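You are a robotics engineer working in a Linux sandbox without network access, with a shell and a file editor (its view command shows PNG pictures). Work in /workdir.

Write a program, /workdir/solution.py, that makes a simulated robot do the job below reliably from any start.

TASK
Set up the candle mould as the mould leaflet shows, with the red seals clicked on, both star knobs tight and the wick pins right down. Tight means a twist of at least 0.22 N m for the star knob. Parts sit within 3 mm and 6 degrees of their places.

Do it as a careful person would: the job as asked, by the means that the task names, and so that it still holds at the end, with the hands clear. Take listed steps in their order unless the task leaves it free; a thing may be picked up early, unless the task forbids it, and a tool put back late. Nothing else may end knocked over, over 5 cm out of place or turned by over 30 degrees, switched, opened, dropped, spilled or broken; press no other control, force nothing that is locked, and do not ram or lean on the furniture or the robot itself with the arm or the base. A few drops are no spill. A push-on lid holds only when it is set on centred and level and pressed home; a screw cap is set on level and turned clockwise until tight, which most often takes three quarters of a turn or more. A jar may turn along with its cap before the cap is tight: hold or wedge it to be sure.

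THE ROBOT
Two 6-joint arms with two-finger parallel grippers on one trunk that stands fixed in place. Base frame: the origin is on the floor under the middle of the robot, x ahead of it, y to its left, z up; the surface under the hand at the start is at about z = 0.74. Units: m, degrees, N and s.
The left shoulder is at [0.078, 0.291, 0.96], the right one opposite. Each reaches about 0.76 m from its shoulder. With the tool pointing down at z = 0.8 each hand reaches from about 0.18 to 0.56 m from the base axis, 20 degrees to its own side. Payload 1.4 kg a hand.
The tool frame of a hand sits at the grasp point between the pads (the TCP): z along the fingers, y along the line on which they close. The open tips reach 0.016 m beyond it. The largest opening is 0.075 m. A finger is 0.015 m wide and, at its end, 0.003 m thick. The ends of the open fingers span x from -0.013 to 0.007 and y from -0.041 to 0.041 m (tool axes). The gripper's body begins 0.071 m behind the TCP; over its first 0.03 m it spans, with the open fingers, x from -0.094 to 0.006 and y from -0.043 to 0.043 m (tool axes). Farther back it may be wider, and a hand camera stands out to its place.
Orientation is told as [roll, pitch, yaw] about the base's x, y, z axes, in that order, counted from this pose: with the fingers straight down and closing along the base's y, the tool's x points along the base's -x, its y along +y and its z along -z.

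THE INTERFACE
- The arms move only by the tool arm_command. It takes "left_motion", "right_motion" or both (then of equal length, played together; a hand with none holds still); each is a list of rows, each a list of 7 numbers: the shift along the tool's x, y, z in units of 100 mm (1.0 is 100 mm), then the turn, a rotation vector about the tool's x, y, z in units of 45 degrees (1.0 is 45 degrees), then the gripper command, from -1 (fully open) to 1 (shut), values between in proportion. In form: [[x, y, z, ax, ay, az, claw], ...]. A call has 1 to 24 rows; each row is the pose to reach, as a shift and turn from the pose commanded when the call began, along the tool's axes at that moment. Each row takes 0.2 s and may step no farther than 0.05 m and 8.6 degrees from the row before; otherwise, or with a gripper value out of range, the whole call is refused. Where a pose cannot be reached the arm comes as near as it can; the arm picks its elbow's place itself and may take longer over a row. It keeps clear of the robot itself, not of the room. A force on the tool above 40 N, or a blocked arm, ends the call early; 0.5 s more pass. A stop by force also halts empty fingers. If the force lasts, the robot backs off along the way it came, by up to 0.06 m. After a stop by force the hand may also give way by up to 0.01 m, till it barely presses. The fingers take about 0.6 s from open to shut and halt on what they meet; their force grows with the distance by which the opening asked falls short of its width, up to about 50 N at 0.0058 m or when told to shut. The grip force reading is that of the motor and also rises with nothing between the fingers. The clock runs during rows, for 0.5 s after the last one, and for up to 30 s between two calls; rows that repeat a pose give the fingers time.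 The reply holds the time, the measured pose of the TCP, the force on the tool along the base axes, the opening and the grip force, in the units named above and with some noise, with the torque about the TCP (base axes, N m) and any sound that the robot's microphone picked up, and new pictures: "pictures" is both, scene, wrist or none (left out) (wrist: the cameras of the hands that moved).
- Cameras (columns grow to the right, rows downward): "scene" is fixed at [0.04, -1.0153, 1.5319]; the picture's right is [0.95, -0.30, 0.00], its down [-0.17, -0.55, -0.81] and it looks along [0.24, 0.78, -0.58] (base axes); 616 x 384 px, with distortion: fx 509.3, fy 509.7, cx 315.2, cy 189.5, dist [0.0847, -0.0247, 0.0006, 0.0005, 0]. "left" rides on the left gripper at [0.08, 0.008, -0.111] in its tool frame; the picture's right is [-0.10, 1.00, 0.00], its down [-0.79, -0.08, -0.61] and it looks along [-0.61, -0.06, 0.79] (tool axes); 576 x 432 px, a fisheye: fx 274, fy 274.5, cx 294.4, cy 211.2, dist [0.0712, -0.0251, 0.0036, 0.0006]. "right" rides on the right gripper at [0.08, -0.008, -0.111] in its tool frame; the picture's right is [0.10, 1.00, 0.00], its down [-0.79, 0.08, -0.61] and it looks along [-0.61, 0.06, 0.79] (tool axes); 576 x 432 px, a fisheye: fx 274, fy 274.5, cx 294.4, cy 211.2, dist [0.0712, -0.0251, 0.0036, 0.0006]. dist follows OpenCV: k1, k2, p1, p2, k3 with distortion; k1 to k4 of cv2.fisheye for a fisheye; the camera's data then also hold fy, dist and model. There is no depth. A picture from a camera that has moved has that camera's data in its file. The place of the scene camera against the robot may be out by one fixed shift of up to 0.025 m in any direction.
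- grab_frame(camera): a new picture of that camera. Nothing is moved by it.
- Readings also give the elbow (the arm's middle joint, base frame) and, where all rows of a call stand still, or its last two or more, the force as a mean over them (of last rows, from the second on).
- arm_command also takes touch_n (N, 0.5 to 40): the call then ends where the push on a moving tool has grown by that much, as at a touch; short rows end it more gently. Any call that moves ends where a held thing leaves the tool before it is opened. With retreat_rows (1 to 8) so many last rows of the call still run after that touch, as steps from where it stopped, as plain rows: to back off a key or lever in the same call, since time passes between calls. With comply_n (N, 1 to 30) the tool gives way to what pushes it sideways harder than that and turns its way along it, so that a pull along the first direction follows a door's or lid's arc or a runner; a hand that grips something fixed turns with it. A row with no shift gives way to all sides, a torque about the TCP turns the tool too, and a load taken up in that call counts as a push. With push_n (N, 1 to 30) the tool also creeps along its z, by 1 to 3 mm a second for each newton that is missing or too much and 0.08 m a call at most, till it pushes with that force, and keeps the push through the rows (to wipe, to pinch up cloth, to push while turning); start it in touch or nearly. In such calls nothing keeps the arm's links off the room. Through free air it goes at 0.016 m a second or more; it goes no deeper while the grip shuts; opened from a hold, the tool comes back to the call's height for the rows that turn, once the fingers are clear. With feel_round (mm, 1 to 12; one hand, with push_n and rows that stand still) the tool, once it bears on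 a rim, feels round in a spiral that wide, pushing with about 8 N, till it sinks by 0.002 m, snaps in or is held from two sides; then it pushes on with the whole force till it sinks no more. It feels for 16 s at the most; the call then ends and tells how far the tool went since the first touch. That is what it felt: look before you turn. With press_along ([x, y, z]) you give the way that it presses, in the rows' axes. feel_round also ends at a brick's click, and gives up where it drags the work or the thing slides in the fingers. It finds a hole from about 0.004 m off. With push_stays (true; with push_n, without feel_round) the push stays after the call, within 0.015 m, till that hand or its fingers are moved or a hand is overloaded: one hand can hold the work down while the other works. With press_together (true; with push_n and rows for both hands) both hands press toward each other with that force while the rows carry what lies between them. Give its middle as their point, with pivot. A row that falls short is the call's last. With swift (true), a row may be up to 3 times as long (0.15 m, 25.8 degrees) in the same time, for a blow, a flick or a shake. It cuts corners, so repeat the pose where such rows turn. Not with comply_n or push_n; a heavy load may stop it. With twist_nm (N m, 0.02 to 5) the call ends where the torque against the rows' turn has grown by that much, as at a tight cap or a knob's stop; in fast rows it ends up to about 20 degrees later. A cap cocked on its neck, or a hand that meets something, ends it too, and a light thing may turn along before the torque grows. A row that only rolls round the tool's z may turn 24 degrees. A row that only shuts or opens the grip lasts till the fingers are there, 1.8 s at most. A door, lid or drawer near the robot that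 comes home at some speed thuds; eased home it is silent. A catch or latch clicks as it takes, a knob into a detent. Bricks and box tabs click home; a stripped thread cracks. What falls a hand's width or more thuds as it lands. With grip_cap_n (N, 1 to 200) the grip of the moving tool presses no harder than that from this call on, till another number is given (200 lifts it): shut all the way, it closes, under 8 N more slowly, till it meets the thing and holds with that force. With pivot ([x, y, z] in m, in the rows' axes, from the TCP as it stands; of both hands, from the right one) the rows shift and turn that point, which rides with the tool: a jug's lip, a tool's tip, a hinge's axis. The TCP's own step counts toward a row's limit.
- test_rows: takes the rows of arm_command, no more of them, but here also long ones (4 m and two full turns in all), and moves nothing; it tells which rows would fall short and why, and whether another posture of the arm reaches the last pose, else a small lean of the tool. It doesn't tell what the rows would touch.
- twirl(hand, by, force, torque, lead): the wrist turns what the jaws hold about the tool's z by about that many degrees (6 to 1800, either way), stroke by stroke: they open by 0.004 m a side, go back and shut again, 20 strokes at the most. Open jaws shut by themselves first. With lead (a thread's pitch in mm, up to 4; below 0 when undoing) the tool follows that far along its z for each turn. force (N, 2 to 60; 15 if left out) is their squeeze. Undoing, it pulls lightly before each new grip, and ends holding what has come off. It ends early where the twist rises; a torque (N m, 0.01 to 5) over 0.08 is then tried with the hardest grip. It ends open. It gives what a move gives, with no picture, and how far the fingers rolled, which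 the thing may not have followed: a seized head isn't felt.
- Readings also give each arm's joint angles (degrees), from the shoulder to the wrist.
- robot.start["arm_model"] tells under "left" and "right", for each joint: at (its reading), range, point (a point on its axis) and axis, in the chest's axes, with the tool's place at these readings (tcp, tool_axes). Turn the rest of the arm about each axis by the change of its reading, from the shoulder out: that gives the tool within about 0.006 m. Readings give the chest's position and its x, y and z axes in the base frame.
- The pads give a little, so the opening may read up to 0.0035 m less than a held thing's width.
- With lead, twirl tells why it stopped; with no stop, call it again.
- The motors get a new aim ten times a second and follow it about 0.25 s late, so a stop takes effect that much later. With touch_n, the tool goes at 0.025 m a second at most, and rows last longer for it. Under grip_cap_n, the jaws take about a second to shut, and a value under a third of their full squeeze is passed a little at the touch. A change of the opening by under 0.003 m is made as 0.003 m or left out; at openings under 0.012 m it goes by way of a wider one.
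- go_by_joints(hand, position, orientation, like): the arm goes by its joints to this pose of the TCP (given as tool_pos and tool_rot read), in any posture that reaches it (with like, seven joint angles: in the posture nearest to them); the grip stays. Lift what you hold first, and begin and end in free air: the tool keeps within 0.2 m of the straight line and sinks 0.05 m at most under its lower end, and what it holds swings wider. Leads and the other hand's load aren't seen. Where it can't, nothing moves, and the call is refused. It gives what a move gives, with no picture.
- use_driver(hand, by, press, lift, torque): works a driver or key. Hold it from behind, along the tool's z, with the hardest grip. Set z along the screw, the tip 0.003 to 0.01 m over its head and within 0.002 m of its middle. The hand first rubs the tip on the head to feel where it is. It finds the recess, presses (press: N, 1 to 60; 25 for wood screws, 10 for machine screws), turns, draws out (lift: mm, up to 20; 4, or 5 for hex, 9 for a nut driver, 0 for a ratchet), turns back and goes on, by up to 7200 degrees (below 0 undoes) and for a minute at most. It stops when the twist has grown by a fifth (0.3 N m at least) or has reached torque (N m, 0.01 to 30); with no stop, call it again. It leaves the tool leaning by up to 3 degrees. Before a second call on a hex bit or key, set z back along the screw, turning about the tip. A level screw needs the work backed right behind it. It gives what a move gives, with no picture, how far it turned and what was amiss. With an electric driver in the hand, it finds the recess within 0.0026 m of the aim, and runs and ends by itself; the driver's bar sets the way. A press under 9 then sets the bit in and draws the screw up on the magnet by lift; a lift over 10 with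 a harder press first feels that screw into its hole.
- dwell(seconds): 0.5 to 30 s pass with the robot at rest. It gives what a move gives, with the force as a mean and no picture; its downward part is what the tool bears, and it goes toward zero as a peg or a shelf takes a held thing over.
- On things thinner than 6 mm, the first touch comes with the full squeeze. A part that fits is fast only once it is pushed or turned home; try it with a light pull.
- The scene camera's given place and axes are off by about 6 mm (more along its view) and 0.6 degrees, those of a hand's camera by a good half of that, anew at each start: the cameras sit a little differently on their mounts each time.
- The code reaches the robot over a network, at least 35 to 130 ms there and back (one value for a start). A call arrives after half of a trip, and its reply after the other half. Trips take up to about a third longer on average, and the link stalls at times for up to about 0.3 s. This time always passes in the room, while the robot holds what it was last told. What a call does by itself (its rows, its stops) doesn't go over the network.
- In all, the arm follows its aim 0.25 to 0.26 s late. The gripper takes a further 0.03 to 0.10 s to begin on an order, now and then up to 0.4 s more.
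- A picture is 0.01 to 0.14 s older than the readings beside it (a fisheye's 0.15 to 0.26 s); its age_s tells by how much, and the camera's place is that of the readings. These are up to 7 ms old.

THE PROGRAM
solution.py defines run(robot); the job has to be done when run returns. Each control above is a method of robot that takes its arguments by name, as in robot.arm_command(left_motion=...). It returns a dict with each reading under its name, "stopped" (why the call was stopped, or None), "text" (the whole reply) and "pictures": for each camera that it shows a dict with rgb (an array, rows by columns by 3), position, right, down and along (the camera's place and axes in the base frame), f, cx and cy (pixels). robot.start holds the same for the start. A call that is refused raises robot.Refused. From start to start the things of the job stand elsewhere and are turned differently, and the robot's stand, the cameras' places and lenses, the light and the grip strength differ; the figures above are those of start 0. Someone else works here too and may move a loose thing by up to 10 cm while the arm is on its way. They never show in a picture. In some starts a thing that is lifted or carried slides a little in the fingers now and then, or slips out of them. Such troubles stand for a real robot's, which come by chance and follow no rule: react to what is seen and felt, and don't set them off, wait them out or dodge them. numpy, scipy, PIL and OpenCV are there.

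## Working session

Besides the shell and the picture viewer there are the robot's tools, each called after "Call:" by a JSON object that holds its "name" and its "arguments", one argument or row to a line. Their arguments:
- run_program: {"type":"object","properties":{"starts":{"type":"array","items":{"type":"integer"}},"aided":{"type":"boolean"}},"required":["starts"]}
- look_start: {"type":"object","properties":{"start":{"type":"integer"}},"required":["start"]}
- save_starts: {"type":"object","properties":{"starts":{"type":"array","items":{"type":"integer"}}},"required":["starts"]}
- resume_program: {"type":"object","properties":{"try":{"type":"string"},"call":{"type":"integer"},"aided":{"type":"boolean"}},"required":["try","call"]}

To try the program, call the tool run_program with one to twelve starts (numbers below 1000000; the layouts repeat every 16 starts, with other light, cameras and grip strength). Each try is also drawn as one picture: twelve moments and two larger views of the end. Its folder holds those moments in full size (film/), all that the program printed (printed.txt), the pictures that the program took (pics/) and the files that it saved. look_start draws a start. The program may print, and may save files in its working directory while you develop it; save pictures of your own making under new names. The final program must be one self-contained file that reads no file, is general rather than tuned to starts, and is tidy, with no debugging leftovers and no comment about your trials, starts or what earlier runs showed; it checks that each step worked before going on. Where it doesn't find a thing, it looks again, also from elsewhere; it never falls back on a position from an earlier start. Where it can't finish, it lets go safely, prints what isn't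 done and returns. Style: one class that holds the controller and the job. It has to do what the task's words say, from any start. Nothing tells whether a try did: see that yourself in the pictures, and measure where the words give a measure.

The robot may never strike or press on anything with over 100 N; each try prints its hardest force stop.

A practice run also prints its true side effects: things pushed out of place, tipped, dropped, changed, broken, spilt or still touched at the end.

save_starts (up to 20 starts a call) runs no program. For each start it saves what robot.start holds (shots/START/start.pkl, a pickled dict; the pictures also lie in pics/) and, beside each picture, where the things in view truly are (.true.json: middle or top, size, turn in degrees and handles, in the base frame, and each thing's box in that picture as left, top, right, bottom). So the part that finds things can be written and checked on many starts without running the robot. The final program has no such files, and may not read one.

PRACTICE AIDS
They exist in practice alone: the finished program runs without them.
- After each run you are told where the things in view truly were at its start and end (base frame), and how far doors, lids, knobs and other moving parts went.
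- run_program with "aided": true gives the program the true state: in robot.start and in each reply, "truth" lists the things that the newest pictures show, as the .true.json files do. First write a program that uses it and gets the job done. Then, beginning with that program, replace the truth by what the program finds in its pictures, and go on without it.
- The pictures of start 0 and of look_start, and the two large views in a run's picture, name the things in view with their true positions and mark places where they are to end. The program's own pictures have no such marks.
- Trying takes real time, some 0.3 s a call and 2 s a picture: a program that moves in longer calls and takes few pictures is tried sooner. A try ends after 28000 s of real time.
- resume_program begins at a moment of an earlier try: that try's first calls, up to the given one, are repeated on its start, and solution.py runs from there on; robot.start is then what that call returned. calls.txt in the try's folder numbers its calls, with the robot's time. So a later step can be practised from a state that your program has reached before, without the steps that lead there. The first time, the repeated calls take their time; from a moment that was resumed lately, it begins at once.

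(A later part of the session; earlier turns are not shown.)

```bash
cd /workdir; ls; wc -l src/*.py; cat build.sh; cat dev/drop.py; cat src/a_geo.py
```

```text
build.sh
dev
mont.py
pics
runs
shots
solution.py
src
start0
tl.sh
up.py
v
  408 src/a_geo.py
  334 src/b_shapes.py
  878 src/c_job.py
 1620 total
#!/bin/bash
# build.sh            -> solution.py with harness;  build.sh RUN CALL -> with replay;  build.sh final -> clean
cd /workdir
cat src/a_geo.py src/b_shapes.py src/c_job.py > solution.py
[ "$1" = final ] && exit 0
cat dev/harness.py >> solution.py
[ -n "$1" ] && echo "REPLAY = ('$1', $2)" >> solution.py
[ -f dev/extra.py ] && cat dev/extra.py >> solution.py
python3 -c "import ast;ast.parse(open('solution.py').read())"

# dev only: drop some parts on purpose, to practise the righting
DROPS = ['seal', 'tube', 'star knob', 'wick pin']
_bring = CandleMould.bring
def _dropping(s, hand, goal):
    arm = s.arms[hand]; name = arm.load.shape.name
    if name in DROPS:
        DROPS.remove(name); rng = np.random.default_rng(int(s.now['clock'] * 1000)); _say('!! forced drop', name)
        T = s.tool(hand); bulk = s.bulk(0.05, arm.load.shape, arm.held); top = s.leaned(hand, T, bulk); s.go(hand, *[P for P in s.ascent(hand, T, bulk) if P is not None])
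        for _ in range(200):
            P = turned(top, rng.uniform(20, 45) * (.6 if name == 'wick pin' else 1) * DEG * (turn(rng.uniform(0, 6.28) * Z) @ X), top[:3, 3]); P = shifted(P, (0.10 - s.lowest(P, bulk)) * Z)
            if s.ease(hand, P) > 5 * DEG and s.room(P, bulk, s.obstacles()) > .015: break
        else: P = top
        s.go(hand, P); s.grip(hand, OPEN); s.go(hand, top); s.grip(hand, 0)
        raise RuntimeError('forced drop')
    return _bring(s, hand, goal)
CandleMould.bring = _dropping
"""Set up the candle mould: seals, tubes, pouring plate, star knobs, wick bar, wick pins.

The arms' readings are some degrees out, so each arm is first calibrated against the mould base
as its hand camera sees it. From then on all poses are in the mould's frame: the origin is on the
table under the middle of the base, x points away from the robot, y along the base, z up.
Parts are measured by fitting their edges to the hand pictures, on the table and in the fingers.
"""
from functools import lru_cache
from itertools import groupby, permutations, product
from types import SimpleNamespace as Record

import cv2
import numpy as np
from scipy.optimize import least_squares
from scipy.spatial import ConvexHull
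from scipy.spatial.transform import Rotation

MM = 0.001
DEG = np.pi / 180
X, Y, Z = np.eye(3)
DOWN = np.diag([-1.0, 1.0, -1.0])
SIDE = {"left": 1, "right": -1}
TABLE_Z = 0.74
OPEN = 0.075
TIP = 0.0155


# ---------------------------------------------------------------- poses and arm kinematics

def pose(position=(0, 0, 0), axes=np.eye(3)):
    T = np.eye(4)
    T[:3, :3], T[:3, 3] = axes, position
    return T


def inverse(T):
    return pose(-T[:3, :3].T @ T[:3, 3], T[:3, :3].T)


def apply(T, points):
    return np.asarray(points) @ T[:3, :3].T + T[:3, 3]


def turn(vector):
    return cv2.Rodrigues(np.array(vector, float))[0]


def twist(six):
    return pose(six[:3], turn(six[3:6]))


def untwist(T):
    return np.r_[T[:3, 3], Rotation.from_matrix(T[:3, :3]).as_rotvec()]


def blend(A, B, share):
    return A @ twist(share * untwist(inverse(A) @ B))


def shifted(T, shift):
    return pose(T[:3, 3] + shift, T[:3, :3])


def turned(T, vector, about):
    """T turned about an axis through the point `about`."""
    return pose(about, turn(vector)) @ pose(-np.asarray(about)) @ T


def flat(x, y, z=0.0, yaw=0.0):
    return pose((x, y, z), turn(yaw * Z))


def heading(T):
    return np.arctan2(T[1, 0], T[0, 0])


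def slant(T):
    return np.arccos(np.clip(T[2, 2], -1, 1))


def pointing(yaw, tilt=0.0, roll=0.0):
    """Tool axes: the fingers point down, tilted away from the camera, which looks toward yaw."""
    return turn(yaw * Z) @ turn(-tilt * Y) @ turn(roll * X) @ DOWN


def spread(xy, z, tilt, yaw):
    """Standard deviations of a pose, from millimetres and degrees."""
    return np.array([xy * MM, xy * MM, z * MM, tilt * DEG, tilt * DEG, yaw * DEG])


UPPER_ARM = 0.264
FOREARM = np.array([0.245, 0.0, 0.06])
WRIST_DROP = 0.074
WRIST_TO_TCP = np.array([-0.044, 0.0, -0.1663])
JOINT_LOW = np.array([-140, -80, 0, -84, 8, -114]) * DEG
JOINT_HIGH = np.array([165, 112, 158, 84, 172, 114]) * DEG
# With a straighter elbow the forces that are read mean nothing.
FULL_STRETCH = 0.511


def arm_root(hand):
    return np.array([0.06, 0.3 * SIDE[hand], 0.96])


def forward(hand, q):
    """The tool pose at the joint angles q, in the robot's frame."""
    side = SIDE[hand]
    swing, pitch = turn(-side * q[0] * Z), turn((q[1] + q[2] + q[3] - np.pi) * Y)
    wrist = (0.02 * X + turn(q[1] * Y) @ (UPPER_ARM * Z) + turn((q[1] + q[2] - np.pi / 2) * Y) @ FOREARM
             - pitch @ (WRIST_DROP * Z))
    axes = swing @ pitch @ turn(side * (q[4] - np.pi / 2) * X) @ turn(side * q[5] * Z)
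    return pose(arm_root(hand) + swing @ wrist + axes @ WRIST_TO_TCP, axes @ DOWN)


def joints(hand, T):
    """The joint angles for a tool pose; the elbow comes out straight if it is too far."""
    side, axes = SIDE[hand], T[:3, :3] @ DOWN
    wrist = T[:3, 3] - axes @ WRIST_TO_TCP - arm_root(hand)
    swing = np.arctan2(wrist[1], wrist[0])
    M = turn(-swing * Z) @ axes
    pitch, lean, roll = np.arctan2(M[0, 2], M[2, 2]), np.arcsin(-M[1, 2]), np.arctan2(M[1, 0], M[1, 1])
    out = np.hypot(wrist[0], wrist[1]) + WRIST_DROP * np.sin(pitch) - 0.02
    up = wrist[2] + WRIST_DROP * np.cos(pitch)
    a, b = UPPER_ARM, np.linalg.norm(FOREARM)
    bend = np.arccos(np.clip((out ** 2 + up ** 2 - a * a - b * b) / (2 * a * b), -1, 1))
    shoulder = np.arctan2(out, up) - np.arctan2(b * np.sin(bend), a + b * np.cos(bend))
    elbow = bend + np.arctan2(FOREARM[2], FOREARM[0])
    return np.array([-side * swing, shoulder, elbow, pitch + np.pi - shoulder - elbow,
                     np.pi / 2 + side * lean, side * roll])


# ---------------------------------------------------------------- convex solids

def solid(corners):
    corners = np.array(corners, float)
    planes = np.unique(ConvexHull(corners).equations.round(6), axis=0)
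    return Record(corners=corners, planes=planes)


def block(x0, x1, y0, y1, z0, z1):
    return solid([(x, y, z) for x in (x0, x1) for y in (y0, y1) for z in (z0, z1)])


def column(y, z0, z1, r0, r1=None):
    angles = np.arange(16) * np.pi / 8
    return solid([(r * np.cos(a), y + r * np.sin(a), z) for a in angles for r, z in ((r0, z0), (r1 or r0, z1))])


def surface(solids, step=5 * MM):
    """Points all over the faces of the solids."""
    points = []
    for body in solids:
        for corners in body.corners[ConvexHull(body.corners).simplices]:
            n = int(np.linalg.norm(corners - np.roll(corners, 1, 0), axis=1).max() / step) + 1
            points.append(np.array([(i, j, n - i - j) for i in range(n + 1) for j in range(n + 1 - i)]) / n @ corners)
    points = np.vstack(points)
    return points[np.unique((points / step).round(), axis=0, return_index=True)[1]]


def hidden(points, eye, solids, margin):
    """Which points the solids, grown by margin, hide from the eye."""
    out = np.zeros(len(points), bool)
    for body in solids:
        normals, offsets = body.planes[:, :3], body.planes[:, 3] - margin
        start, end = points @ normals.T + offsets, normals @ eye + offsets
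        crossing = start / np.where(np.abs(start - end) < 1e-9, 1e-9, start - end)
        enter = np.where(start > 0, crossing, 0).max(1)
        leave = np.where(end > 0, crossing, 1).min(1)
        out |= (enter < leave) & ~((start > 0) & (end > 0)).any(1)
    return out


def clearance(points, solids):
    """A lower bound of the distance between the points and the solids."""
    return min((points @ b.planes[:, :3].T + b.planes[:, 3]).max(1).min(initial=1.0) for b in solids)


FINGER_SECTIONS = ((-0.011, 0.0055, 0.003, TIP), (-0.034, 0.0055, 0.009, -0.009),
                   (-0.060, 0.0055, 0.020, -0.034), (-0.094, 0.0055, 0.027, -0.050),
                   (-0.094, 0.0055, 0.027, -0.075))
HAND_BODY = [block(-0.094, 0.006, -0.046, 0.046, -0.101, -0.061), block(-0.080, -0.010, -0.036, 0.036, -0.25, -0.10)]
CAMERA_BODY = [block(0.0, 0.080, -0.018, 0.018, -0.135, -0.115), block(0.062, 0.108, -0.026, 0.026, -0.145, -0.100)]
LINE_OF_SIGHT = [solid([(0.08, side * 0.012, -0.111) for side in (-1, 1)]
                       + [(x, side * 0.018, z) for x, z in ((0.012, -0.04), (0.04, -0.015)) for side in (-1, 1)])]


@lru_cache(maxsize=None)
def finger_solids(width_mm):
    half = width_mm * MM / 2
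    return [solid([(x, side * (half + y), z) for x0, x1, thick, z in pair for x in (x0, x1) for y in (0, thick)])
            for side in (-1, 1) for pair in zip(FINGER_SECTIONS, FINGER_SECTIONS[1:])]


def hand_solids(width):
    return finger_solids(round(width / MM)) + HAND_BODY


@lru_cache(maxsize=None)
def hand_corners(width):
    return np.vstack([body.corners for body in hand_solids(width) + CAMERA_BODY])


@lru_cache(maxsize=None)
def hand_points(width):
    return surface(hand_solids(width) + CAMERA_BODY, 25 * MM)


ROBOT_BODY = [block(-0.2, 0.162, -0.5, 0.5, 0.6, 0.85)] + [
    solid(column(0, -0.16, 0.12, 0.075).corners + arm_root(hand)) for hand in SIDE]


def slack(hand, q, width=0.0):
    """How far the arm is from a joint's end, from its full stretch, or from the robot's body (2 mm a degree)."""
    stretch = np.linalg.norm(UPPER_ARM * Z + turn((q[2] - np.pi / 2) * Y) @ FOREARM)
    angle = min((q - JOINT_LOW).min(), (JOINT_HIGH - q).min(), (FULL_STRETCH - stretch) * DEG / (2 * MM))
    if angle <= 0:
        return angle
    return min(angle, clearance(apply(forward(hand, q), hand_points(width)), ROBOT_BODY) * DEG / (2 * MM))


# ---------------------------------------------------------------- pictures and edge fitting

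# A cue is the direction in which the colour inside an edge differs from the colour outside it.
ANY = np.zeros(3)
LIGHT = np.array([0.3, 0.59, 0.11])
DARK = -LIGHT
RED = np.array([1.0, -1.0, 0.0])
BLUE = np.array([0.0, -1.0, 1.0])
GREY = np.array([0.7, -1.4, 0.7])
YELLOW = np.array([0.5, 0.5, -1.0])
BLUR = 0.5
# How many pixels away edges are sought, round by round.
NEAR, WIDE, FAR = (5, 3, 2, 1.5), (10, 7, 5, 3, 2, 1.5), (14, 10, 7, 5, 3, 2, 1.5)


def make_view(picture, hand, width):
    """A hand picture with its lens and its read pose; colours are relative to the table's mat."""
    rgb = cv2.GaussianBlur(picture["rgb"].astype(np.float32), (0, 0), 0.6)
    green = (rgb[..., 1] > 1.08 * np.maximum(rgb[..., 0], rgb[..., 2])) & (rgb[..., 1] > 60)
    mat = np.median(rgb[green], axis=0) if green.sum() > 500 else np.array([105, 135, 100], np.float32)
    u, _, vt = np.linalg.svd(np.array([picture["right"], picture["down"], picture["along"]]).T)
    return Record(hand=hand, width=width, colour=rgb / mat, mat=mat, read=pose(picture["position"], u @ vt),
                  focus=np.array([picture["f"], picture["fy"]]), centre=np.array([picture["cx"], picture["cy"]]),
                  warp=np.r_[np.asarray(picture["dist"])[3::-1], 1.0], camera=None, tool=None, held=[])


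def project(view, points):
    """Pixels of points that are given in the camera's frame."""
    radius = np.hypot(points[..., 0], points[..., 1]) + 1e-12
    angle = np.arctan2(radius, points[..., 2])
    bent = angle * np.polyval(view.warp, np.minimum(angle, 1.6) ** 2)
    return points[..., :2] * (bent / radius)[..., None] * view.focus + view.centre


def rays(view, pixels):
    offset = (np.asarray(pixels, float) - view.centre) / view.focus
    bent = np.linalg.norm(offset, axis=-1) + 1e-12
    angle = bent
    for _ in range(8):
        angle = bent / np.polyval(view.warp, angle ** 2)
    return np.concatenate([offset * (np.sin(angle) / bent)[..., None], np.cos(angle)[..., None]], -1)


def sample(image, pixels):
    pixels = pixels.astype(np.float32)
    return cv2.remap(image, pixels[..., 0], pixels[..., 1], cv2.INTER_CUBIC, borderMode=cv2.BORDER_REPLICATE)


def in_picture(view, pixels):
    size = np.array(view.colour.shape[1::-1])
    return ((pixels > 3) & (pixels < size - 4)).all(-1) & (np.linalg.norm(pixels - view.centre, axis=-1) < 296)


def segment(a, b, cue, step=3 * MM):
    """Edge points as rows of position, tangent and cue; the inside is to the left of the tangent."""
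    a, b = np.array(a, float), np.array(b, float)
    length = np.linalg.norm(b - a)
    count = max(2, round(length / step))
    points = a + (np.arange(count)[:, None] + 0.5) / count * (b - a)
    return np.hstack([points, np.tile(np.r_[(b - a) / length, cue], (count, 1))])


def ring(y, z, radius, cue, step=2 * MM, lobes=0, depth=0.0):
    angles = np.linspace(0, 2 * np.pi, max(14, round(2 * np.pi * radius / step)), endpoint=False)
    r, slope = radius - depth * (np.cos(lobes * angles) + 1), depth * lobes * np.sin(lobes * angles)
    out, along = (np.c_[np.cos(a), np.sin(a), 0 * a] for a in (angles, angles + np.pi / 2))
    tangents = along + out * (slope / r)[:, None]
    tangents /= np.linalg.norm(tangents, axis=1)[:, None]
    return np.hstack([out * r[:, None] + (0, y, z), tangents, np.tile(cue, (len(angles), 1))])


def flanks(eye, y, z0, z1, r0, r1, cue, step=3 * MM):
    """The two outline edges of an upright cylinder or cone."""
    toward = eye[:2] - (0, y)
    at_eye = r0 + (r1 - r0) * (eye[2] - z0) / (z1 - z0)
    opening = np.arccos(np.clip(at_eye / (np.linalg.norm(toward) + 1e-9), -1, 1))
    edges = []
    for side in (1, -1):
        angle = np.arctan2(toward[1], toward[0]) + side * opening
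        ends = [(r * np.cos(angle), y + r * np.sin(angle), z) for r, z in ((r0, z0), (r1, z1))]
        edges.append(segment(*ends[::side], cue, step))
    return np.vstack(edges)


def rectangle(half_x, half_y, z, cue):
    corners = [(half_x, -half_y, z), (half_x, half_y, z), (-half_x, half_y, z), (-half_x, -half_y, z)]
    return np.vstack([segment(corners[i - 1], corners[i], cue) for i in range(4)])


def facing(edges, eye):
    """For the level edges of an upright wall: how squarely the wall's outside faces the eye."""
    toward = eye - edges[:, :3]
    return np.cross(edges[:, 3:6], toward)[:, 2] / -np.linalg.norm(toward, axis=1)


def reverse(edges):
    return edges * (1, 1, 1, -1, -1, -1, 1, 1, 1)


def outline(eye, top, foot, crease=None):
    """The parts of a body's top and foot edges that bound it as seen from the eye, and its crease from above."""
    above, below = eye[2] > top[0, 2], eye[2] < foot[0, 2]
    near_top, near_foot = facing(top, eye) > 0.03, facing(foot, eye) > 0.03
    edges = [top[~near_top] if above else reverse(top[near_top]), reverse(foot[~near_foot]) if below else foot[near_foot]]
    if crease is not None and eye[2] - top[0, 2] > 0.1 * np.linalg.norm(eye):
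        edges.append(crease[facing(crease, eye) > 0.2])
    return np.vstack(edges)


def drum(eye, z0, z1, r0, r1, cue, step=2 * MM):
    """The whole outline of a cylinder or cone."""
    ends = outline(eye, ring(0, z1, r1, cue, step), ring(0, z0, r0, cue, step))
    return np.vstack([ends, flanks(eye, 0, z0, z1, r0, r1, cue, 1.3 * step)])


def visible_edges(view, shape, T, others):
    """The edges of a shape at pose T that nothing hides; others are (solids, pose) pairs."""
    eye = apply(inverse(T), view.camera[:3, 3])
    edges = (shape.fallen.edges if shape.fallen and T[2, 2] < 0.9 else shape.edges)(eye)
    edges = edges[in_picture(view, project(view, apply(inverse(view.camera) @ T, edges[:, :3])))]
    edges = edges[~hidden(edges[:, :3], eye, shape.solids if len(shape.solids) > 1 else [], -0.4 * MM)]
    for solids, place, margin in [(hand_solids(view.width), view.tool, 1.0 * MM), *view.held, *others]:
        to_other = inverse(place) @ T
        edges = edges[~hidden(apply(to_other, edges[:, :3]), apply(to_other, eye), solids, margin)]
    return edges


def edge_profiles(view, M, edges, reach):
    """Pixels, inward normals, and the edge strength at each offset along the normals."""
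    pixels = project(view, apply(M, edges[:, :3]))
    tangents = project(view, apply(M, edges[:, :3] + 1e-4 * edges[:, 3:6])) - pixels
    tangents /= np.linalg.norm(tangents, axis=1)[:, None] + 1e-12
    normals = np.c_[tangents[:, 1], -tangents[:, 0]]
    offsets = np.arange(-reach - 1, reach + 1.01, 0.25)
    lines = pixels[:, None] + offsets[:, None] * normals[:, None]
    colours = sum(sample(view.colour, lines + along * tangents[:, None]) for along in (-0.8, 0, 0.8)) / 3
    change = colours[:, 4:] - colours[:, :-4]
    cues = edges[:, 6:9]
    strength = np.where(cues.any(1)[:, None], np.einsum("nsc,nc->ns", change, cues),
                        np.linalg.norm(change, axis=2) / np.sqrt(3))
    return pixels, normals, offsets[2:-2], strength


def match_edges(view, M, edges, reach):
    """For each edge point the best edge in the picture: its pixel, the normal and a weight."""
    pixels, normals, offsets, strength = edge_profiles(view, M, edges, reach)
    peaks = np.zeros_like(strength)
    middle = strength[:, 1:-1]
    peaks[:, 1:-1] = middle * ((middle >= strength[:, 2:]) & (middle > strength[:, :-2]))
    peaks = np.maximum(peaks, 0) * np.exp(-(offsets / reach) ** 2)
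    rows, best = np.arange(len(edges)), np.clip(peaks.argmax(1), 1, len(offsets) - 2)
    a, b, c = (strength[rows, best + k] for k in (-1, 0, 1))
    found = offsets[best] + 0.25 * np.clip(0.5 * (a - c) / (a - 2 * b + c - 1e-9), -1, 1)
    return pixels + found[:, None] * normals, normals, np.clip((peaks[rows, best] - 0.01) / 0.03, 0, 1)


def fit(views, shape, guess, sigma, about=None, reaches=NEAR, others=(), start=None):
    """Fit a shape's pose to the pictures; sigma holds it near the guess, in the frame `about`.

    A seventh unknown takes up the blur, which moves all edges inward or outward alike.
    Gives the pose, its covariance, the share of the visible edge points found, and their number.
    """
    about = guess if about is None else about
    inside = inverse(about) @ guess
    state = np.zeros(7) if start is None else np.r_[untwist(inverse(about) @ start @ inverse(inside)), 0.0]
    prior = np.diag(1 / np.r_[sigma, BLUR] ** 2)
    for reach in reaches:
        T, terms = about @ twist(state) @ inside, []
        for view in views:
            edges = visible_edges(view, shape, T, others)
            edges = edges[edges[:, 6:].any(1) | (reach < 6)]
            if len(edges):
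                terms.append((view, edges, *match_edges(view, inverse(view.camera) @ T, edges, reach)))
        for _ in range(3):
            normal, slope, hits, seen = prior.copy(), prior @ state, 0.0, 0
            probes = [about @ twist(state[:6] + step) @ inside for step in np.vstack([np.zeros(6), 1e-6 * np.eye(6)])]
            for view, edges, found, normals, weight in terms:
                to_camera, signed = inverse(view.camera), edges[:, 6:].any(1)
                miss = [((project(view, apply(to_camera @ P, edges[:, :3])) - found) * normals).sum(1) for P in probes]
                J = np.c_[(np.array(miss[1:]) - miss[0]).T / 1e-6, signed]
                error = miss[0] + state[6] * signed
                trust = weight / (1 + (4 * error / reach) ** 2) / (0.45 * reach) ** 2
                normal += J.T @ (J * trust[:, None])
                slope += J.T @ (trust * error)
                hits, seen = hits + (weight * (np.abs(error) < 0.9)).sum(), seen + len(edges)
            state = state - np.linalg.solve(normal, slope)
    return Record(pose=about @ twist(state) @ inside, covariance=np.linalg.inv(normal)[:6, :6],
                  score=hits / max(seen, 1), seen=seen, blur=state[6])
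```

```bash
cd /workdir; cat src/b_shapes.py
```

```text
# ---------------------------------------------------------------- the parts

# Each part's origin is under its middle; z is up and y runs along it.
STUDS = (30 * MM, -30 * MM)
POSTS = (93 * MM, -93 * MM)
BASE_TOP = 13 * MM
STUD_TOP = 18.7 * MM
SHOULDER = 93.6 * MM
THREAD_TOP = 109.5 * MM
PILOT_TOP = 133 * MM
PLATE_FLOOR = 5 * MM
KNOB_DOWN = 100.3 * MM


def base_edges(eye):
    cue = (BLUE + DARK) / 2
    edges = [outline(eye, rectangle(40.5 * MM, 110.3 * MM, 12.2 * MM, cue), rectangle(39.8 * MM, 109.9 * MM, 3.1 * MM, cue),
                     rectangle(39 * MM, 109.2 * MM, 12.8 * MM, LIGHT))]
    edges += [ring(y, STUD_TOP, 5.8 * MM, LIGHT) for y in STUDS]
    for y in POSTS:
        edges += [flanks(eye, y, BASE_TOP, SHOULDER, 6.3 * MM, 6.3 * MM, ANY), ring(y, SHOULDER, 6.2 * MM, LIGHT),
                  flanks(eye, y, SHOULDER, THREAD_TOP, 2.6 * MM, 2.6 * MM, ANY, 2 * MM),
                  flanks(eye, y, THREAD_TOP, PILOT_TOP - 3 * MM, 2.1 * MM, 2.1 * MM, ANY, 2 * MM)]
    return np.vstack(edges)


def seal_edges(eye):
    edges = [drum(eye, 0, 19.7 * MM, 21 * MM, 19.85 * MM, RED)]
    if eye[2] - 9.3 * MM > 0.6 * np.hypot(*eye[:2]):
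        edges.append(ring(0, 9.3 * MM, 1.7 * MM, DARK))
    if eye[2] < 0:
        edges.append(reverse(ring(0, 0, 6.8 * MM, DARK, 1.5 * MM)))
    return np.vstack(edges)


def tube_edges(eye):
    return np.vstack([ring(0, 80 * MM, 25 * MM, LIGHT), ring(0, 80 * MM, 21.8 * MM, DARK),
                      flanks(eye, 0, 10 * MM, 78 * MM, 25 * MM, 25 * MM, ANY)])


def lying_tube_edges(eye):
    top, foot, bore = ring(0, 80 * MM, 25 * MM, LIGHT), ring(0, 0, 25 * MM, LIGHT), 21.8 * MM
    edges = [reverse(top[facing(top, eye) > 0.4]), foot[facing(foot, eye) > 0.4],
             flanks(eye, 0, 0, 80 * MM, 25 * MM, 25 * MM, (GREY + LIGHT) / 2)]
    if abs(eye[2] - 40 * MM) > 40 * MM + 0.25 * np.hypot(*eye[:2]):
        edges.append(ring(0, 80 * MM, bore, DARK, 4 * MM) if eye[2] > 0 else reverse(ring(0, 0, bore, DARK, 4 * MM)))
    return np.vstack(edges)


def plate_edges(eye):
    cue = (RED + YELLOW) / 2
    floor, foot = (rectangle(29 * MM, 106 * MM, z, cue) for z in (PLATE_FLOOR, 0))
    ends = np.abs(floor[:, 1]) > 59 * MM
    rim = rectangle(29 * MM, 58.4 * MM, 14 * MM, cue)
    edges = [outline(eye, np.vstack([floor[ends], rim[np.abs(rim[:, 4]) > 0.5]]), foot),
             rectangle(29 * MM, 58.4 * MM, 14 * MM, ANY)[np.abs(rim[:, 3]) > 0.5]]
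    edges += [ring(y, PLATE_FLOOR, 20 * MM, ANY) for y in STUDS]
    edges += [ring(y, PLATE_FLOOR, 3.5 * MM, ANY, 1 * MM) for y in POSTS]
    return np.vstack(edges)


def knob_edges(eye):
    top, foot, crease = (ring(0, z * MM, 16.75 * MM, cue, 1.5 * MM, 6, 1.28 * MM)
                         for z, cue in ((19.8, DARK), (7.8, DARK), (19.8, ANY)))
    edges = [outline(eye, top, foot, crease)]
    return np.vstack(edges + [ring(0, 19.8 * MM, 3.2 * MM, DARK, 1 * MM)] * int(eye[2] > 20 * MM + 0.2 * np.hypot(*eye[:2])))


def fallen_knob_edges(eye):
    return np.vstack([knob_edges(eye), drum(eye, 0, 8 * MM, 7 * MM, 7 * MM, (RED + YELLOW) / 2, 1.5 * MM)])


def bar_edges(eye):
    top, foot = rectangle(9 * MM, 106 * MM, 12 * MM, (RED + 3 * LIGHT) / 3), rectangle(9 * MM, 106 * MM, 0, RED)
    edges = [outline(eye, top, foot, rectangle(9 * MM, 106 * MM, 12 * MM, LIGHT))]
    edges += [ring(y, 12 * MM, 1.9 * MM, DARK, 0.8 * MM) for y in STUDS]
    edges += [ring(y, 12 * MM, 2.7 * MM, ANY, 0.8 * MM) for y in POSTS]
    return np.vstack(edges)


def pin_edges(eye):
    return np.vstack([drum(eye, 112 * MM, 128.3 * MM, 6.8 * MM, 6.8 * MM, YELLOW, 1.2 * MM),
                      flanks(eye, 0, 2 * MM, 112 * MM, 1.45 * MM, 1.45 * MM, ANY)])


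def stand_edges(eye):
    top, foot = (rectangle(22.5 * MM, 45 * MM, z, RED) for z in (45 * MM, 0))
    return outline(eye, top, foot, rectangle(22.5 * MM, 45 * MM, 45 * MM, LIGHT))


def face(size, colour, tolerance):
    """What a thing is searched for by: its top face's half width, half length (0 if round) and height.

    Its colour there is the brightness and the ratios of red and of blue to green, against the mat's.
    """
    return Record(size=np.array(size) * MM, colour=np.log(colour), tolerance=np.array(tolerance))


def kind(name, edges, solids, top_face, long=False, rest=0.0):
    return Record(name=name, edges=edges, solids=solids, points=surface(solids), face=top_face, long=long, rest=rest,
                  corners=np.vstack([body.corners for body in solids]), core=np.zeros(3), pitches=np.zeros(1), fallen=None)


def handling(shape, width, low, rise, ys, z, gap, proud, push):
    """How a part is gripped (its width, the height of the fingertips on it), how far it is lifted straight,
    where it belongs on the mould, how far above that it is lined up, how far above that it may come
    to rest before it is pressed home, and with what force that is done."""
    vars(shape).update(width=width * MM, low=low * MM, rise=rise * MM, gap=gap * MM, proud=proud * MM, push=push,
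                       places=[flat(0, y, z * MM) for y in ys])


def toppling(shape, core, pitches, leeway, headings, edges=None, top_face=None):
    """Where on its axis a round part is gripped when it has fallen, the pitches at which it may lie, how far
    off one of them it may be set down, from how many headings it is fitted, and how it looks."""
    shape.core, shape.pitches = core * MM * Z, np.array((0, *pitches)) * DEG
    shape.fallen = Record(leeway=leeway * DEG, headings=headings, edges=edges or shape.edges, face=top_face or shape.face)


def lying(shape, pitch):
    """The pose of a part that touches the table at this pitch, with its core over the origin."""
    axes = turn(pitch * Y)
    return pose((-axes[0] @ shape.core, 0, -(shape.corners @ axes[2]).min()), axes)


def fallen_poses(shape, spot):
    return [spot @ flat(0, 0, 0, yaw) @ lying(shape, pitch) for pitch in shape.pitches[1:]
            for yaw in np.linspace(0, 2 * np.pi, shape.fallen.headings if pitch < 3 else 1, endpoint=False)]


BASE = kind("mould base", base_edges,
            [block(-39.5 * MM, 39.5 * MM, -109.5 * MM, 109.5 * MM, 3 * MM, 12.5 * MM)]
            + [column(y, 0, STUD_TOP, 5.7 * MM) for y in STUDS]
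            + [column(y, 0, z, r * MM) for y in POSTS for z, r in ((SHOULDER, 6.3), (THREAD_TOP, 2.9), (PILOT_TOP, 2.2))],
            face((40, 110, 12), (0.8, 1.06, 1.43), (0.5, 0.08, 0.1)), long=True)
SEAL = kind("seal", seal_edges, [column(0, 0, 19.7 * MM, 21 * MM, 19.85 * MM)],
            face((20, 0, 19), (0.44, 3.05, 1.03), (0.6, 0.25, 0.15)))
TUBE = kind("tube", tube_edges, [column(0, 0, 80 * MM, 25 * MM)], face((20, 0, 80), (0.28, 1.07, 1.07), (0.35, 0.15, 0.2)))
PLATE = kind("pouring plate", plate_edges,
             [block(-29 * MM, 29 * MM, -106 * MM, 106 * MM, 0, PLATE_FLOOR)]
             + [block(x * MM, (x + 2.6) * MM, -58.5 * MM, 58.4 * MM, 0, 14 * MM) for x in (-29, 26.4)]
             + [block(-29 * MM, 29 * MM, y * MM, (y + 2.6) * MM, 0, 14 * MM) for y in (-58.4, 55.8)],
             face((29, 106, 6), (0.8, 1.85, 0.76), (0.8, 0.2, 0.14)), long=True)
KNOB = kind("star knob", knob_edges, [column(0, 8 * MM, 20 * MM, 15.5 * MM), column(0, 0, 8 * MM, 7 * MM)],
            face((15, 0, 18), (0.45, 1.19, 1.24), (0.55, 0.1, 0.12)))
BAR = kind("wick bar", bar_edges, [block(-9 * MM, 9 * MM, -106 * MM, 106 * MM, 0, 12 * MM)],
           face((9, 106, 12), (1.25, 1.39, 0.92), (0.35, 0.1, 0.1)), long=True)
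PIN = kind("wick pin", pin_edges, [column(0, 0, 112 * MM, 1.45 * MM), column(0, 112 * MM, 129 * MM, 6.8 * MM)],
           face((7, 0, 10), (0.95, 1.5, 0.47), (0.6, 0.16, 0.3)), rest=6 * MM)
STAND = kind("pin block", stand_edges, [block(-22.5 * MM, 22.5 * MM, -45 * MM, 45 * MM, 0, 45 * MM)],
             face((22.5, 45, 45), (0.75, 1.72, 0.86), (0.6, 0.12, 0.12)), long=True)

handling(SEAL, width=42, low=5, rise=20, ys=STUDS, z=13.2, gap=9.5, proud=7, push=28)
handling(TUBE, width=50, low=60, rise=20, ys=STUDS, z=13.6, gap=23.5, proud=7.5, push=9)
handling(PLATE, width=58, low=3, rise=30, ys=[0], z=94.5, gap=43, proud=4, push=7)
handling(KNOB, width=34, low=6, rise=20, ys=POSTS, z=106, gap=31, proud=4, push=3)
handling(BAR, width=18, low=2.5, rise=25, ys=[0], z=119.7, gap=17, proud=5, push=7)
handling(PIN, width=14, low=115, rise=54, ys=STUDS, z=19.8, gap=116, proud=7, push=12)

toppling(SEAL, core=10, pitches=(93, 180), leeway=18, headings=12)
toppling(TUBE, core=40, pitches=(90,), leeway=18, headings=1, edges=lying_tube_edges,
         top_face=face((40, 13, 47), (1.55, 1.13, 1.26), (0.35, 0.12, 0.12)))
toppling(KNOB, core=14, pitches=(40, 90, 180), leeway=16, headings=12, edges=fallen_knob_edges)
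toppling(PIN, core=120, pitches=(87,), leeway=40, headings=36)


# ---------------------------------------------------------------- searching the table

CELL = 2 * MM
WORK_AREA = np.array([-0.30, 0.26, -0.46, 0.46])
MATS = (((1, 1, 1), (0.9, 0.09, 0.12)), ((0.75, 0.98, 1.47), (0.9, 0.08, 0.11)))


def open_sight(view):
    """A mask of the pixels that the hand and the lens's rim leave free."""
    pixels = np.stack(np.meshgrid(np.arange(1.5, view.colour.shape[1], 4), np.arange(1.5, view.colour.shape[0], 4)), -1)
    to_tool = inverse(view.tool) @ view.camera
    far = apply(to_tool, rays(view, pixels).reshape(-1, 3))
    covered = hidden(far, to_tool[:3, 3], hand_solids(view.width), 3 * MM).reshape(pixels.shape[:2])
    free = (in_picture(view, pixels) & ~covered).astype(np.float32)
    return cv2.resize(free, view.colour.shape[1::-1], interpolation=cv2.INTER_NEAREST)


def likeness(view, colour, tolerance):
    logs = np.log(np.maximum(view.colour, 0.02))
    features = logs[..., [1, 0, 2]] - logs[..., 1:2] * np.float32((0, 1, 1))
    return np.exp(-0.5 * (((features - colour) / tolerance) ** 2).sum(-1) ** 2 / 3).astype(np.float32)


def table_grid(area, z):
    x, y = np.meshgrid(np.arange(area[0], area[1], CELL), np.arange(area[2], area[3], CELL), indexing="ij")
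    return np.stack([x, y, np.full_like(x, z)], -1)


def chart(views, grid, colour, tolerance):
    """How like the colour the grid's points look, as a mean over the views that see them from above."""
    total, weights = 0.0, 0.005
    for view in views:
        pixels = project(view, apply(inverse(view.camera), grid)).astype(np.float32)
        offset = view.camera[:3, 3] - grid
        steep = np.clip(offset[..., 2] / np.linalg.norm(offset, axis=-1) - 0.4, 0, 1)
        weight = cv2.remap(open_sight(view), pixels, None, cv2.INTER_NEAREST) * steep ** 2
        total = total + weight * cv2.remap(likeness(view, colour, tolerance), pixels, None, cv2.INTER_LINEAR)
        weights = weights + weight
    return np.float32(total / weights)


def find_clutter(views, parts):
    """Points on all that is neither a mat nor a part.

    Toward the robot that is the floor; anything else is taken to rise as steeply as the leaflet.
    """
    grid = table_grid(WORK_AREA + (-0.1, 0.15, -0.2, 0.2), 0)
    taken = np.uint8(sum(chart(views, grid, np.log(colour), tolerance) for colour, tolerance in MATS) < 0.2)
    for part in parts:
        corners = (apply(part.pose, part.shape.points)[:, 1::-1] - grid[0, 0, 1::-1]) / CELL
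        hull = cv2.convexHull(np.int32(corners))
        cv2.polylines(cv2.fillConvexPoly(taken, hull, 0), [hull], True, 0, 10)
    taken = cv2.morphologyEx(taken, cv2.MORPH_OPEN, cv2.getStructuringElement(cv2.MORPH_ELLIPSE, (25, 25)))
    taken = cv2.morphologyEx(taken, cv2.MORPH_CLOSE, np.ones((1, 47), np.uint8))
    grid[..., 2] = np.minimum(22 * MM + 1.4 * CELL * cv2.distanceTransform(taken, cv2.DIST_L2, 3), 0.28)
    grid[grid[..., 0] < -0.18, 2] = -0.1
    return grid[::4, ::4][taken[::4, ::4] > 0]


def search(views, top_face, area, count):
    """Places in the area (x from, x to, y from, y to) that look like the face, the best first."""
    half_x, half_y, z = top_face.size
    grid = table_grid(area, z)
    like = chart(views, grid, top_face.colour, top_face.tolerance)
    size = int((np.hypot(half_x, half_y) + 10 * MM) / CELL)
    x, y = np.mgrid[-size:size + 1, -size:size + 1] * CELL
    yaws, scores = np.arange(-90, 90, 3 if half_y else 180) * DEG, []
    for yaw in yaws:
        across, along = np.abs(x * np.cos(yaw) + y * np.sin(yaw)), np.abs(y * np.cos(yaw) - x * np.sin(yaw))
        outside = np.maximum(across - half_x, along - half_y) if half_y else np.hypot(x, y) - half_x
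        inner, band = outside < 0, (outside > 3 * MM) & (outside < 9 * MM)
        scores.append(cv2.filter2D(like, -1, inner / inner.sum() - band / band.sum(), borderType=cv2.BORDER_CONSTANT))
    best, places = np.max(scores, 0), []
    while len(places) < count and best.max() > 0.15:
        i, j = np.unravel_index(best.argmax(), best.shape)
        places.append(flat(*grid[i, j, :2], 0, yaws[np.argmax([s[i, j] for s in scores])]))
        best[np.linalg.norm(grid - grid[i, j], axis=-1) < max(1.8 * half_x, 0.4 * half_y, 15 * MM)] = 0
    return places


# ---------------------------------------------------------------- arm calibration

# Unknowns of an arm: the place of the robot against the mould, joint offsets, the place of the hand.
ARM_PRIOR = np.r_[0.1, 0.1, 0.015, 1 * DEG, 1 * DEG, 10 * DEG, np.array([1, 0.5, 0.8, 2.5, 1.5, 2.5]) * DEG,
                  spread(0.8, 1.5, 0.3, 0.3)]
ARM_SCATTER = spread(0.25, 0.3, 0.06, 0.06)
JOINT_PLAY = 0.1 * DEG
JOINT_SOFTNESS = np.array([0, 0.045, 0.03, 0.37, 0.8, 0]) * DEG
ROUGH_MOULD = pose((0.435, -0.15, TABLE_Z))


def sag(hand, q):
    """How far the joints give under the arm's weight; the sums are masses times lever arms."""
    side, pitch = SIDE[hand], turn((q[1] + q[2] + q[3] - np.pi) * Y)
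    gripper = turn(side * (q[4] - np.pi / 2) * X) @ turn(side * q[5] * Z) @ (-0.012, 0, -0.047)
    wrist = pitch[0] @ (gripper + (0.0135, 0, -0.104))
    elbow = wrist + turn((q[1] + q[2] - np.pi / 2) * Y)[0] @ (0.5, 0, 0.143)
    torque = 9.81 * np.array([0, elbow + 0.855 * np.sin(q[1]), elbow, wrist, -side * gripper[1] * pitch[0, 0], 0])
    return JOINT_SOFTNESS * torque + JOINT_PLAY * np.tanh(torque / 0.08)


def hand_pose(hand, errors, q):
    """Where the fingers are in the mould's frame, if the joints read q."""
    q = q + errors[6:12]
    return twist(errors[:6]) @ inverse(ROUGH_MOULD) @ forward(hand, q + sag(hand, q)) @ twist(errors[12:])


def hand_angles(hand, errors, T):
    q = joints(hand, ROUGH_MOULD @ inverse(twist(errors[:6])) @ T @ inverse(twist(errors[12:])))
    return q - sag(hand, q) - errors[6:12]


def calibrate(hand, errors, eye, sights):
    """The arm's errors that explain best where its camera saw the base: sights of angles, pose and weights."""
    def misfit(values):
        misses = [s.weights @ untwist(s.camera @ inverse(hand_pose(hand, values, s.angles) @ eye)) for s in sights]
        return np.concatenate([miss / (1 + miss @ miss / 20) ** 0.25 for miss in misses] + [values / ARM_PRIOR])
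    return least_squares(misfit, errors, x_scale=ARM_PRIOR, max_nfev=8).x


def find_fingertips(views, eye):
    """The camera's true pose on the hand, from where the open fingers' tips show in its pictures."""
    light = np.percentile([view.colour[..., 1] for view in views], 70, axis=0).astype(np.float32)
    tips, pixels = np.array([(0.006, side * 0.0392, TIP) for side in (-1, 1)]), []
    for expected in project(views[0], apply(inverse(eye), tips)):
        grid = expected + np.stack(np.meshgrid(np.arange(-30, 30, 0.25), np.arange(-22, 30, 0.25)), -1)
        patch = sample(light, grid)
        labels = cv2.connectedComponents(np.uint8(patch < np.percentile(patch, (3, 70)).mean()))[1]
        finger = labels == np.bincount(labels[-1], minlength=2)[1:].argmax() + 1
        top = finger.any(1).argmax()
        pixels.append((grid[top:top + 10][finger[top:top + 10]][:, 0].mean(), grid[top, 0, 1]))

    def misfit(error):
        seen = project(views[0], apply(inverse(eye @ twist(error)), tips))
        return np.r_[(seen - pixels).ravel() / 0.3, error / spread(2.5, 2.5, 0.35, 0.35)]
    return eye @ twist(least_squares(misfit, np.zeros(6), x_scale=MM).x)


# ---------------------------------------------------------------- the tip of a held pin

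def find_pin_tip(view, T):
    """The pixel of the tip of the pin at about T, where the thin line of its shaft ends; None if unclear."""
    near, far = project(view, apply(inverse(view.camera) @ T, [(0, 0, 30 * MM), (0, 0, 0)]))
    along = (far - near) / np.linalg.norm(far - near)
    steps = np.arange(-40, 40, 0.25)
    line = far + steps[:, None] * along + np.array([-3, 0, 3])[:, None, None] * (-along[1], along[0])
    left, middle, right = np.sqrt(np.maximum(sample(view.colour, line), 0))
    ridge = np.minimum(*(np.linalg.norm(middle - side, axis=1) for side in (left, right)))
    ends = np.arange(36, len(steps) - 12)
    jump, *beside = (np.linalg.norm(colour[ends + 6] - colour[ends - 6], axis=1) for colour in (middle, left, right))
    before = np.min([ridge[ends - back] for back in range(6, 37, 3)], axis=0)
    scores = np.minimum(before, jump - np.minimum(*beside)) - ridge[ends + 7]
    end = ends[(scores * np.exp(-0.5 * (steps[ends] / 20) ** 2)).argmax()]
    if scores[end - ends[0]] < 0.06:
        return None
    change = np.diff(middle[end - 10:end + 11], axis=0) @ (middle[end + 6] - middle[end - 6])
    weights = np.maximum(change - change.max() / 3, 0)
    return far + (weights @ (steps[end - 10:end + 10] + 0.125) / weights.sum() - 1.4) * along


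def pin_toward(view, T, pixel):
    """The pin's pose T, swung about its head till its tip shows at the pixel."""
    length = 120 * MM
    head, eye, ray = apply(T, length * Z), view.camera[:3, 3], view.camera[:3, :3] @ rays(view, pixel)
    nearest = eye + ray * (ray @ (head - eye))
    tip = nearest + ray * np.sqrt(max(0, length ** 2 - (head - nearest) @ (head - nearest)))
    return turned(T, np.cross(T[:3, 2], (head - tip) / length), head)
```

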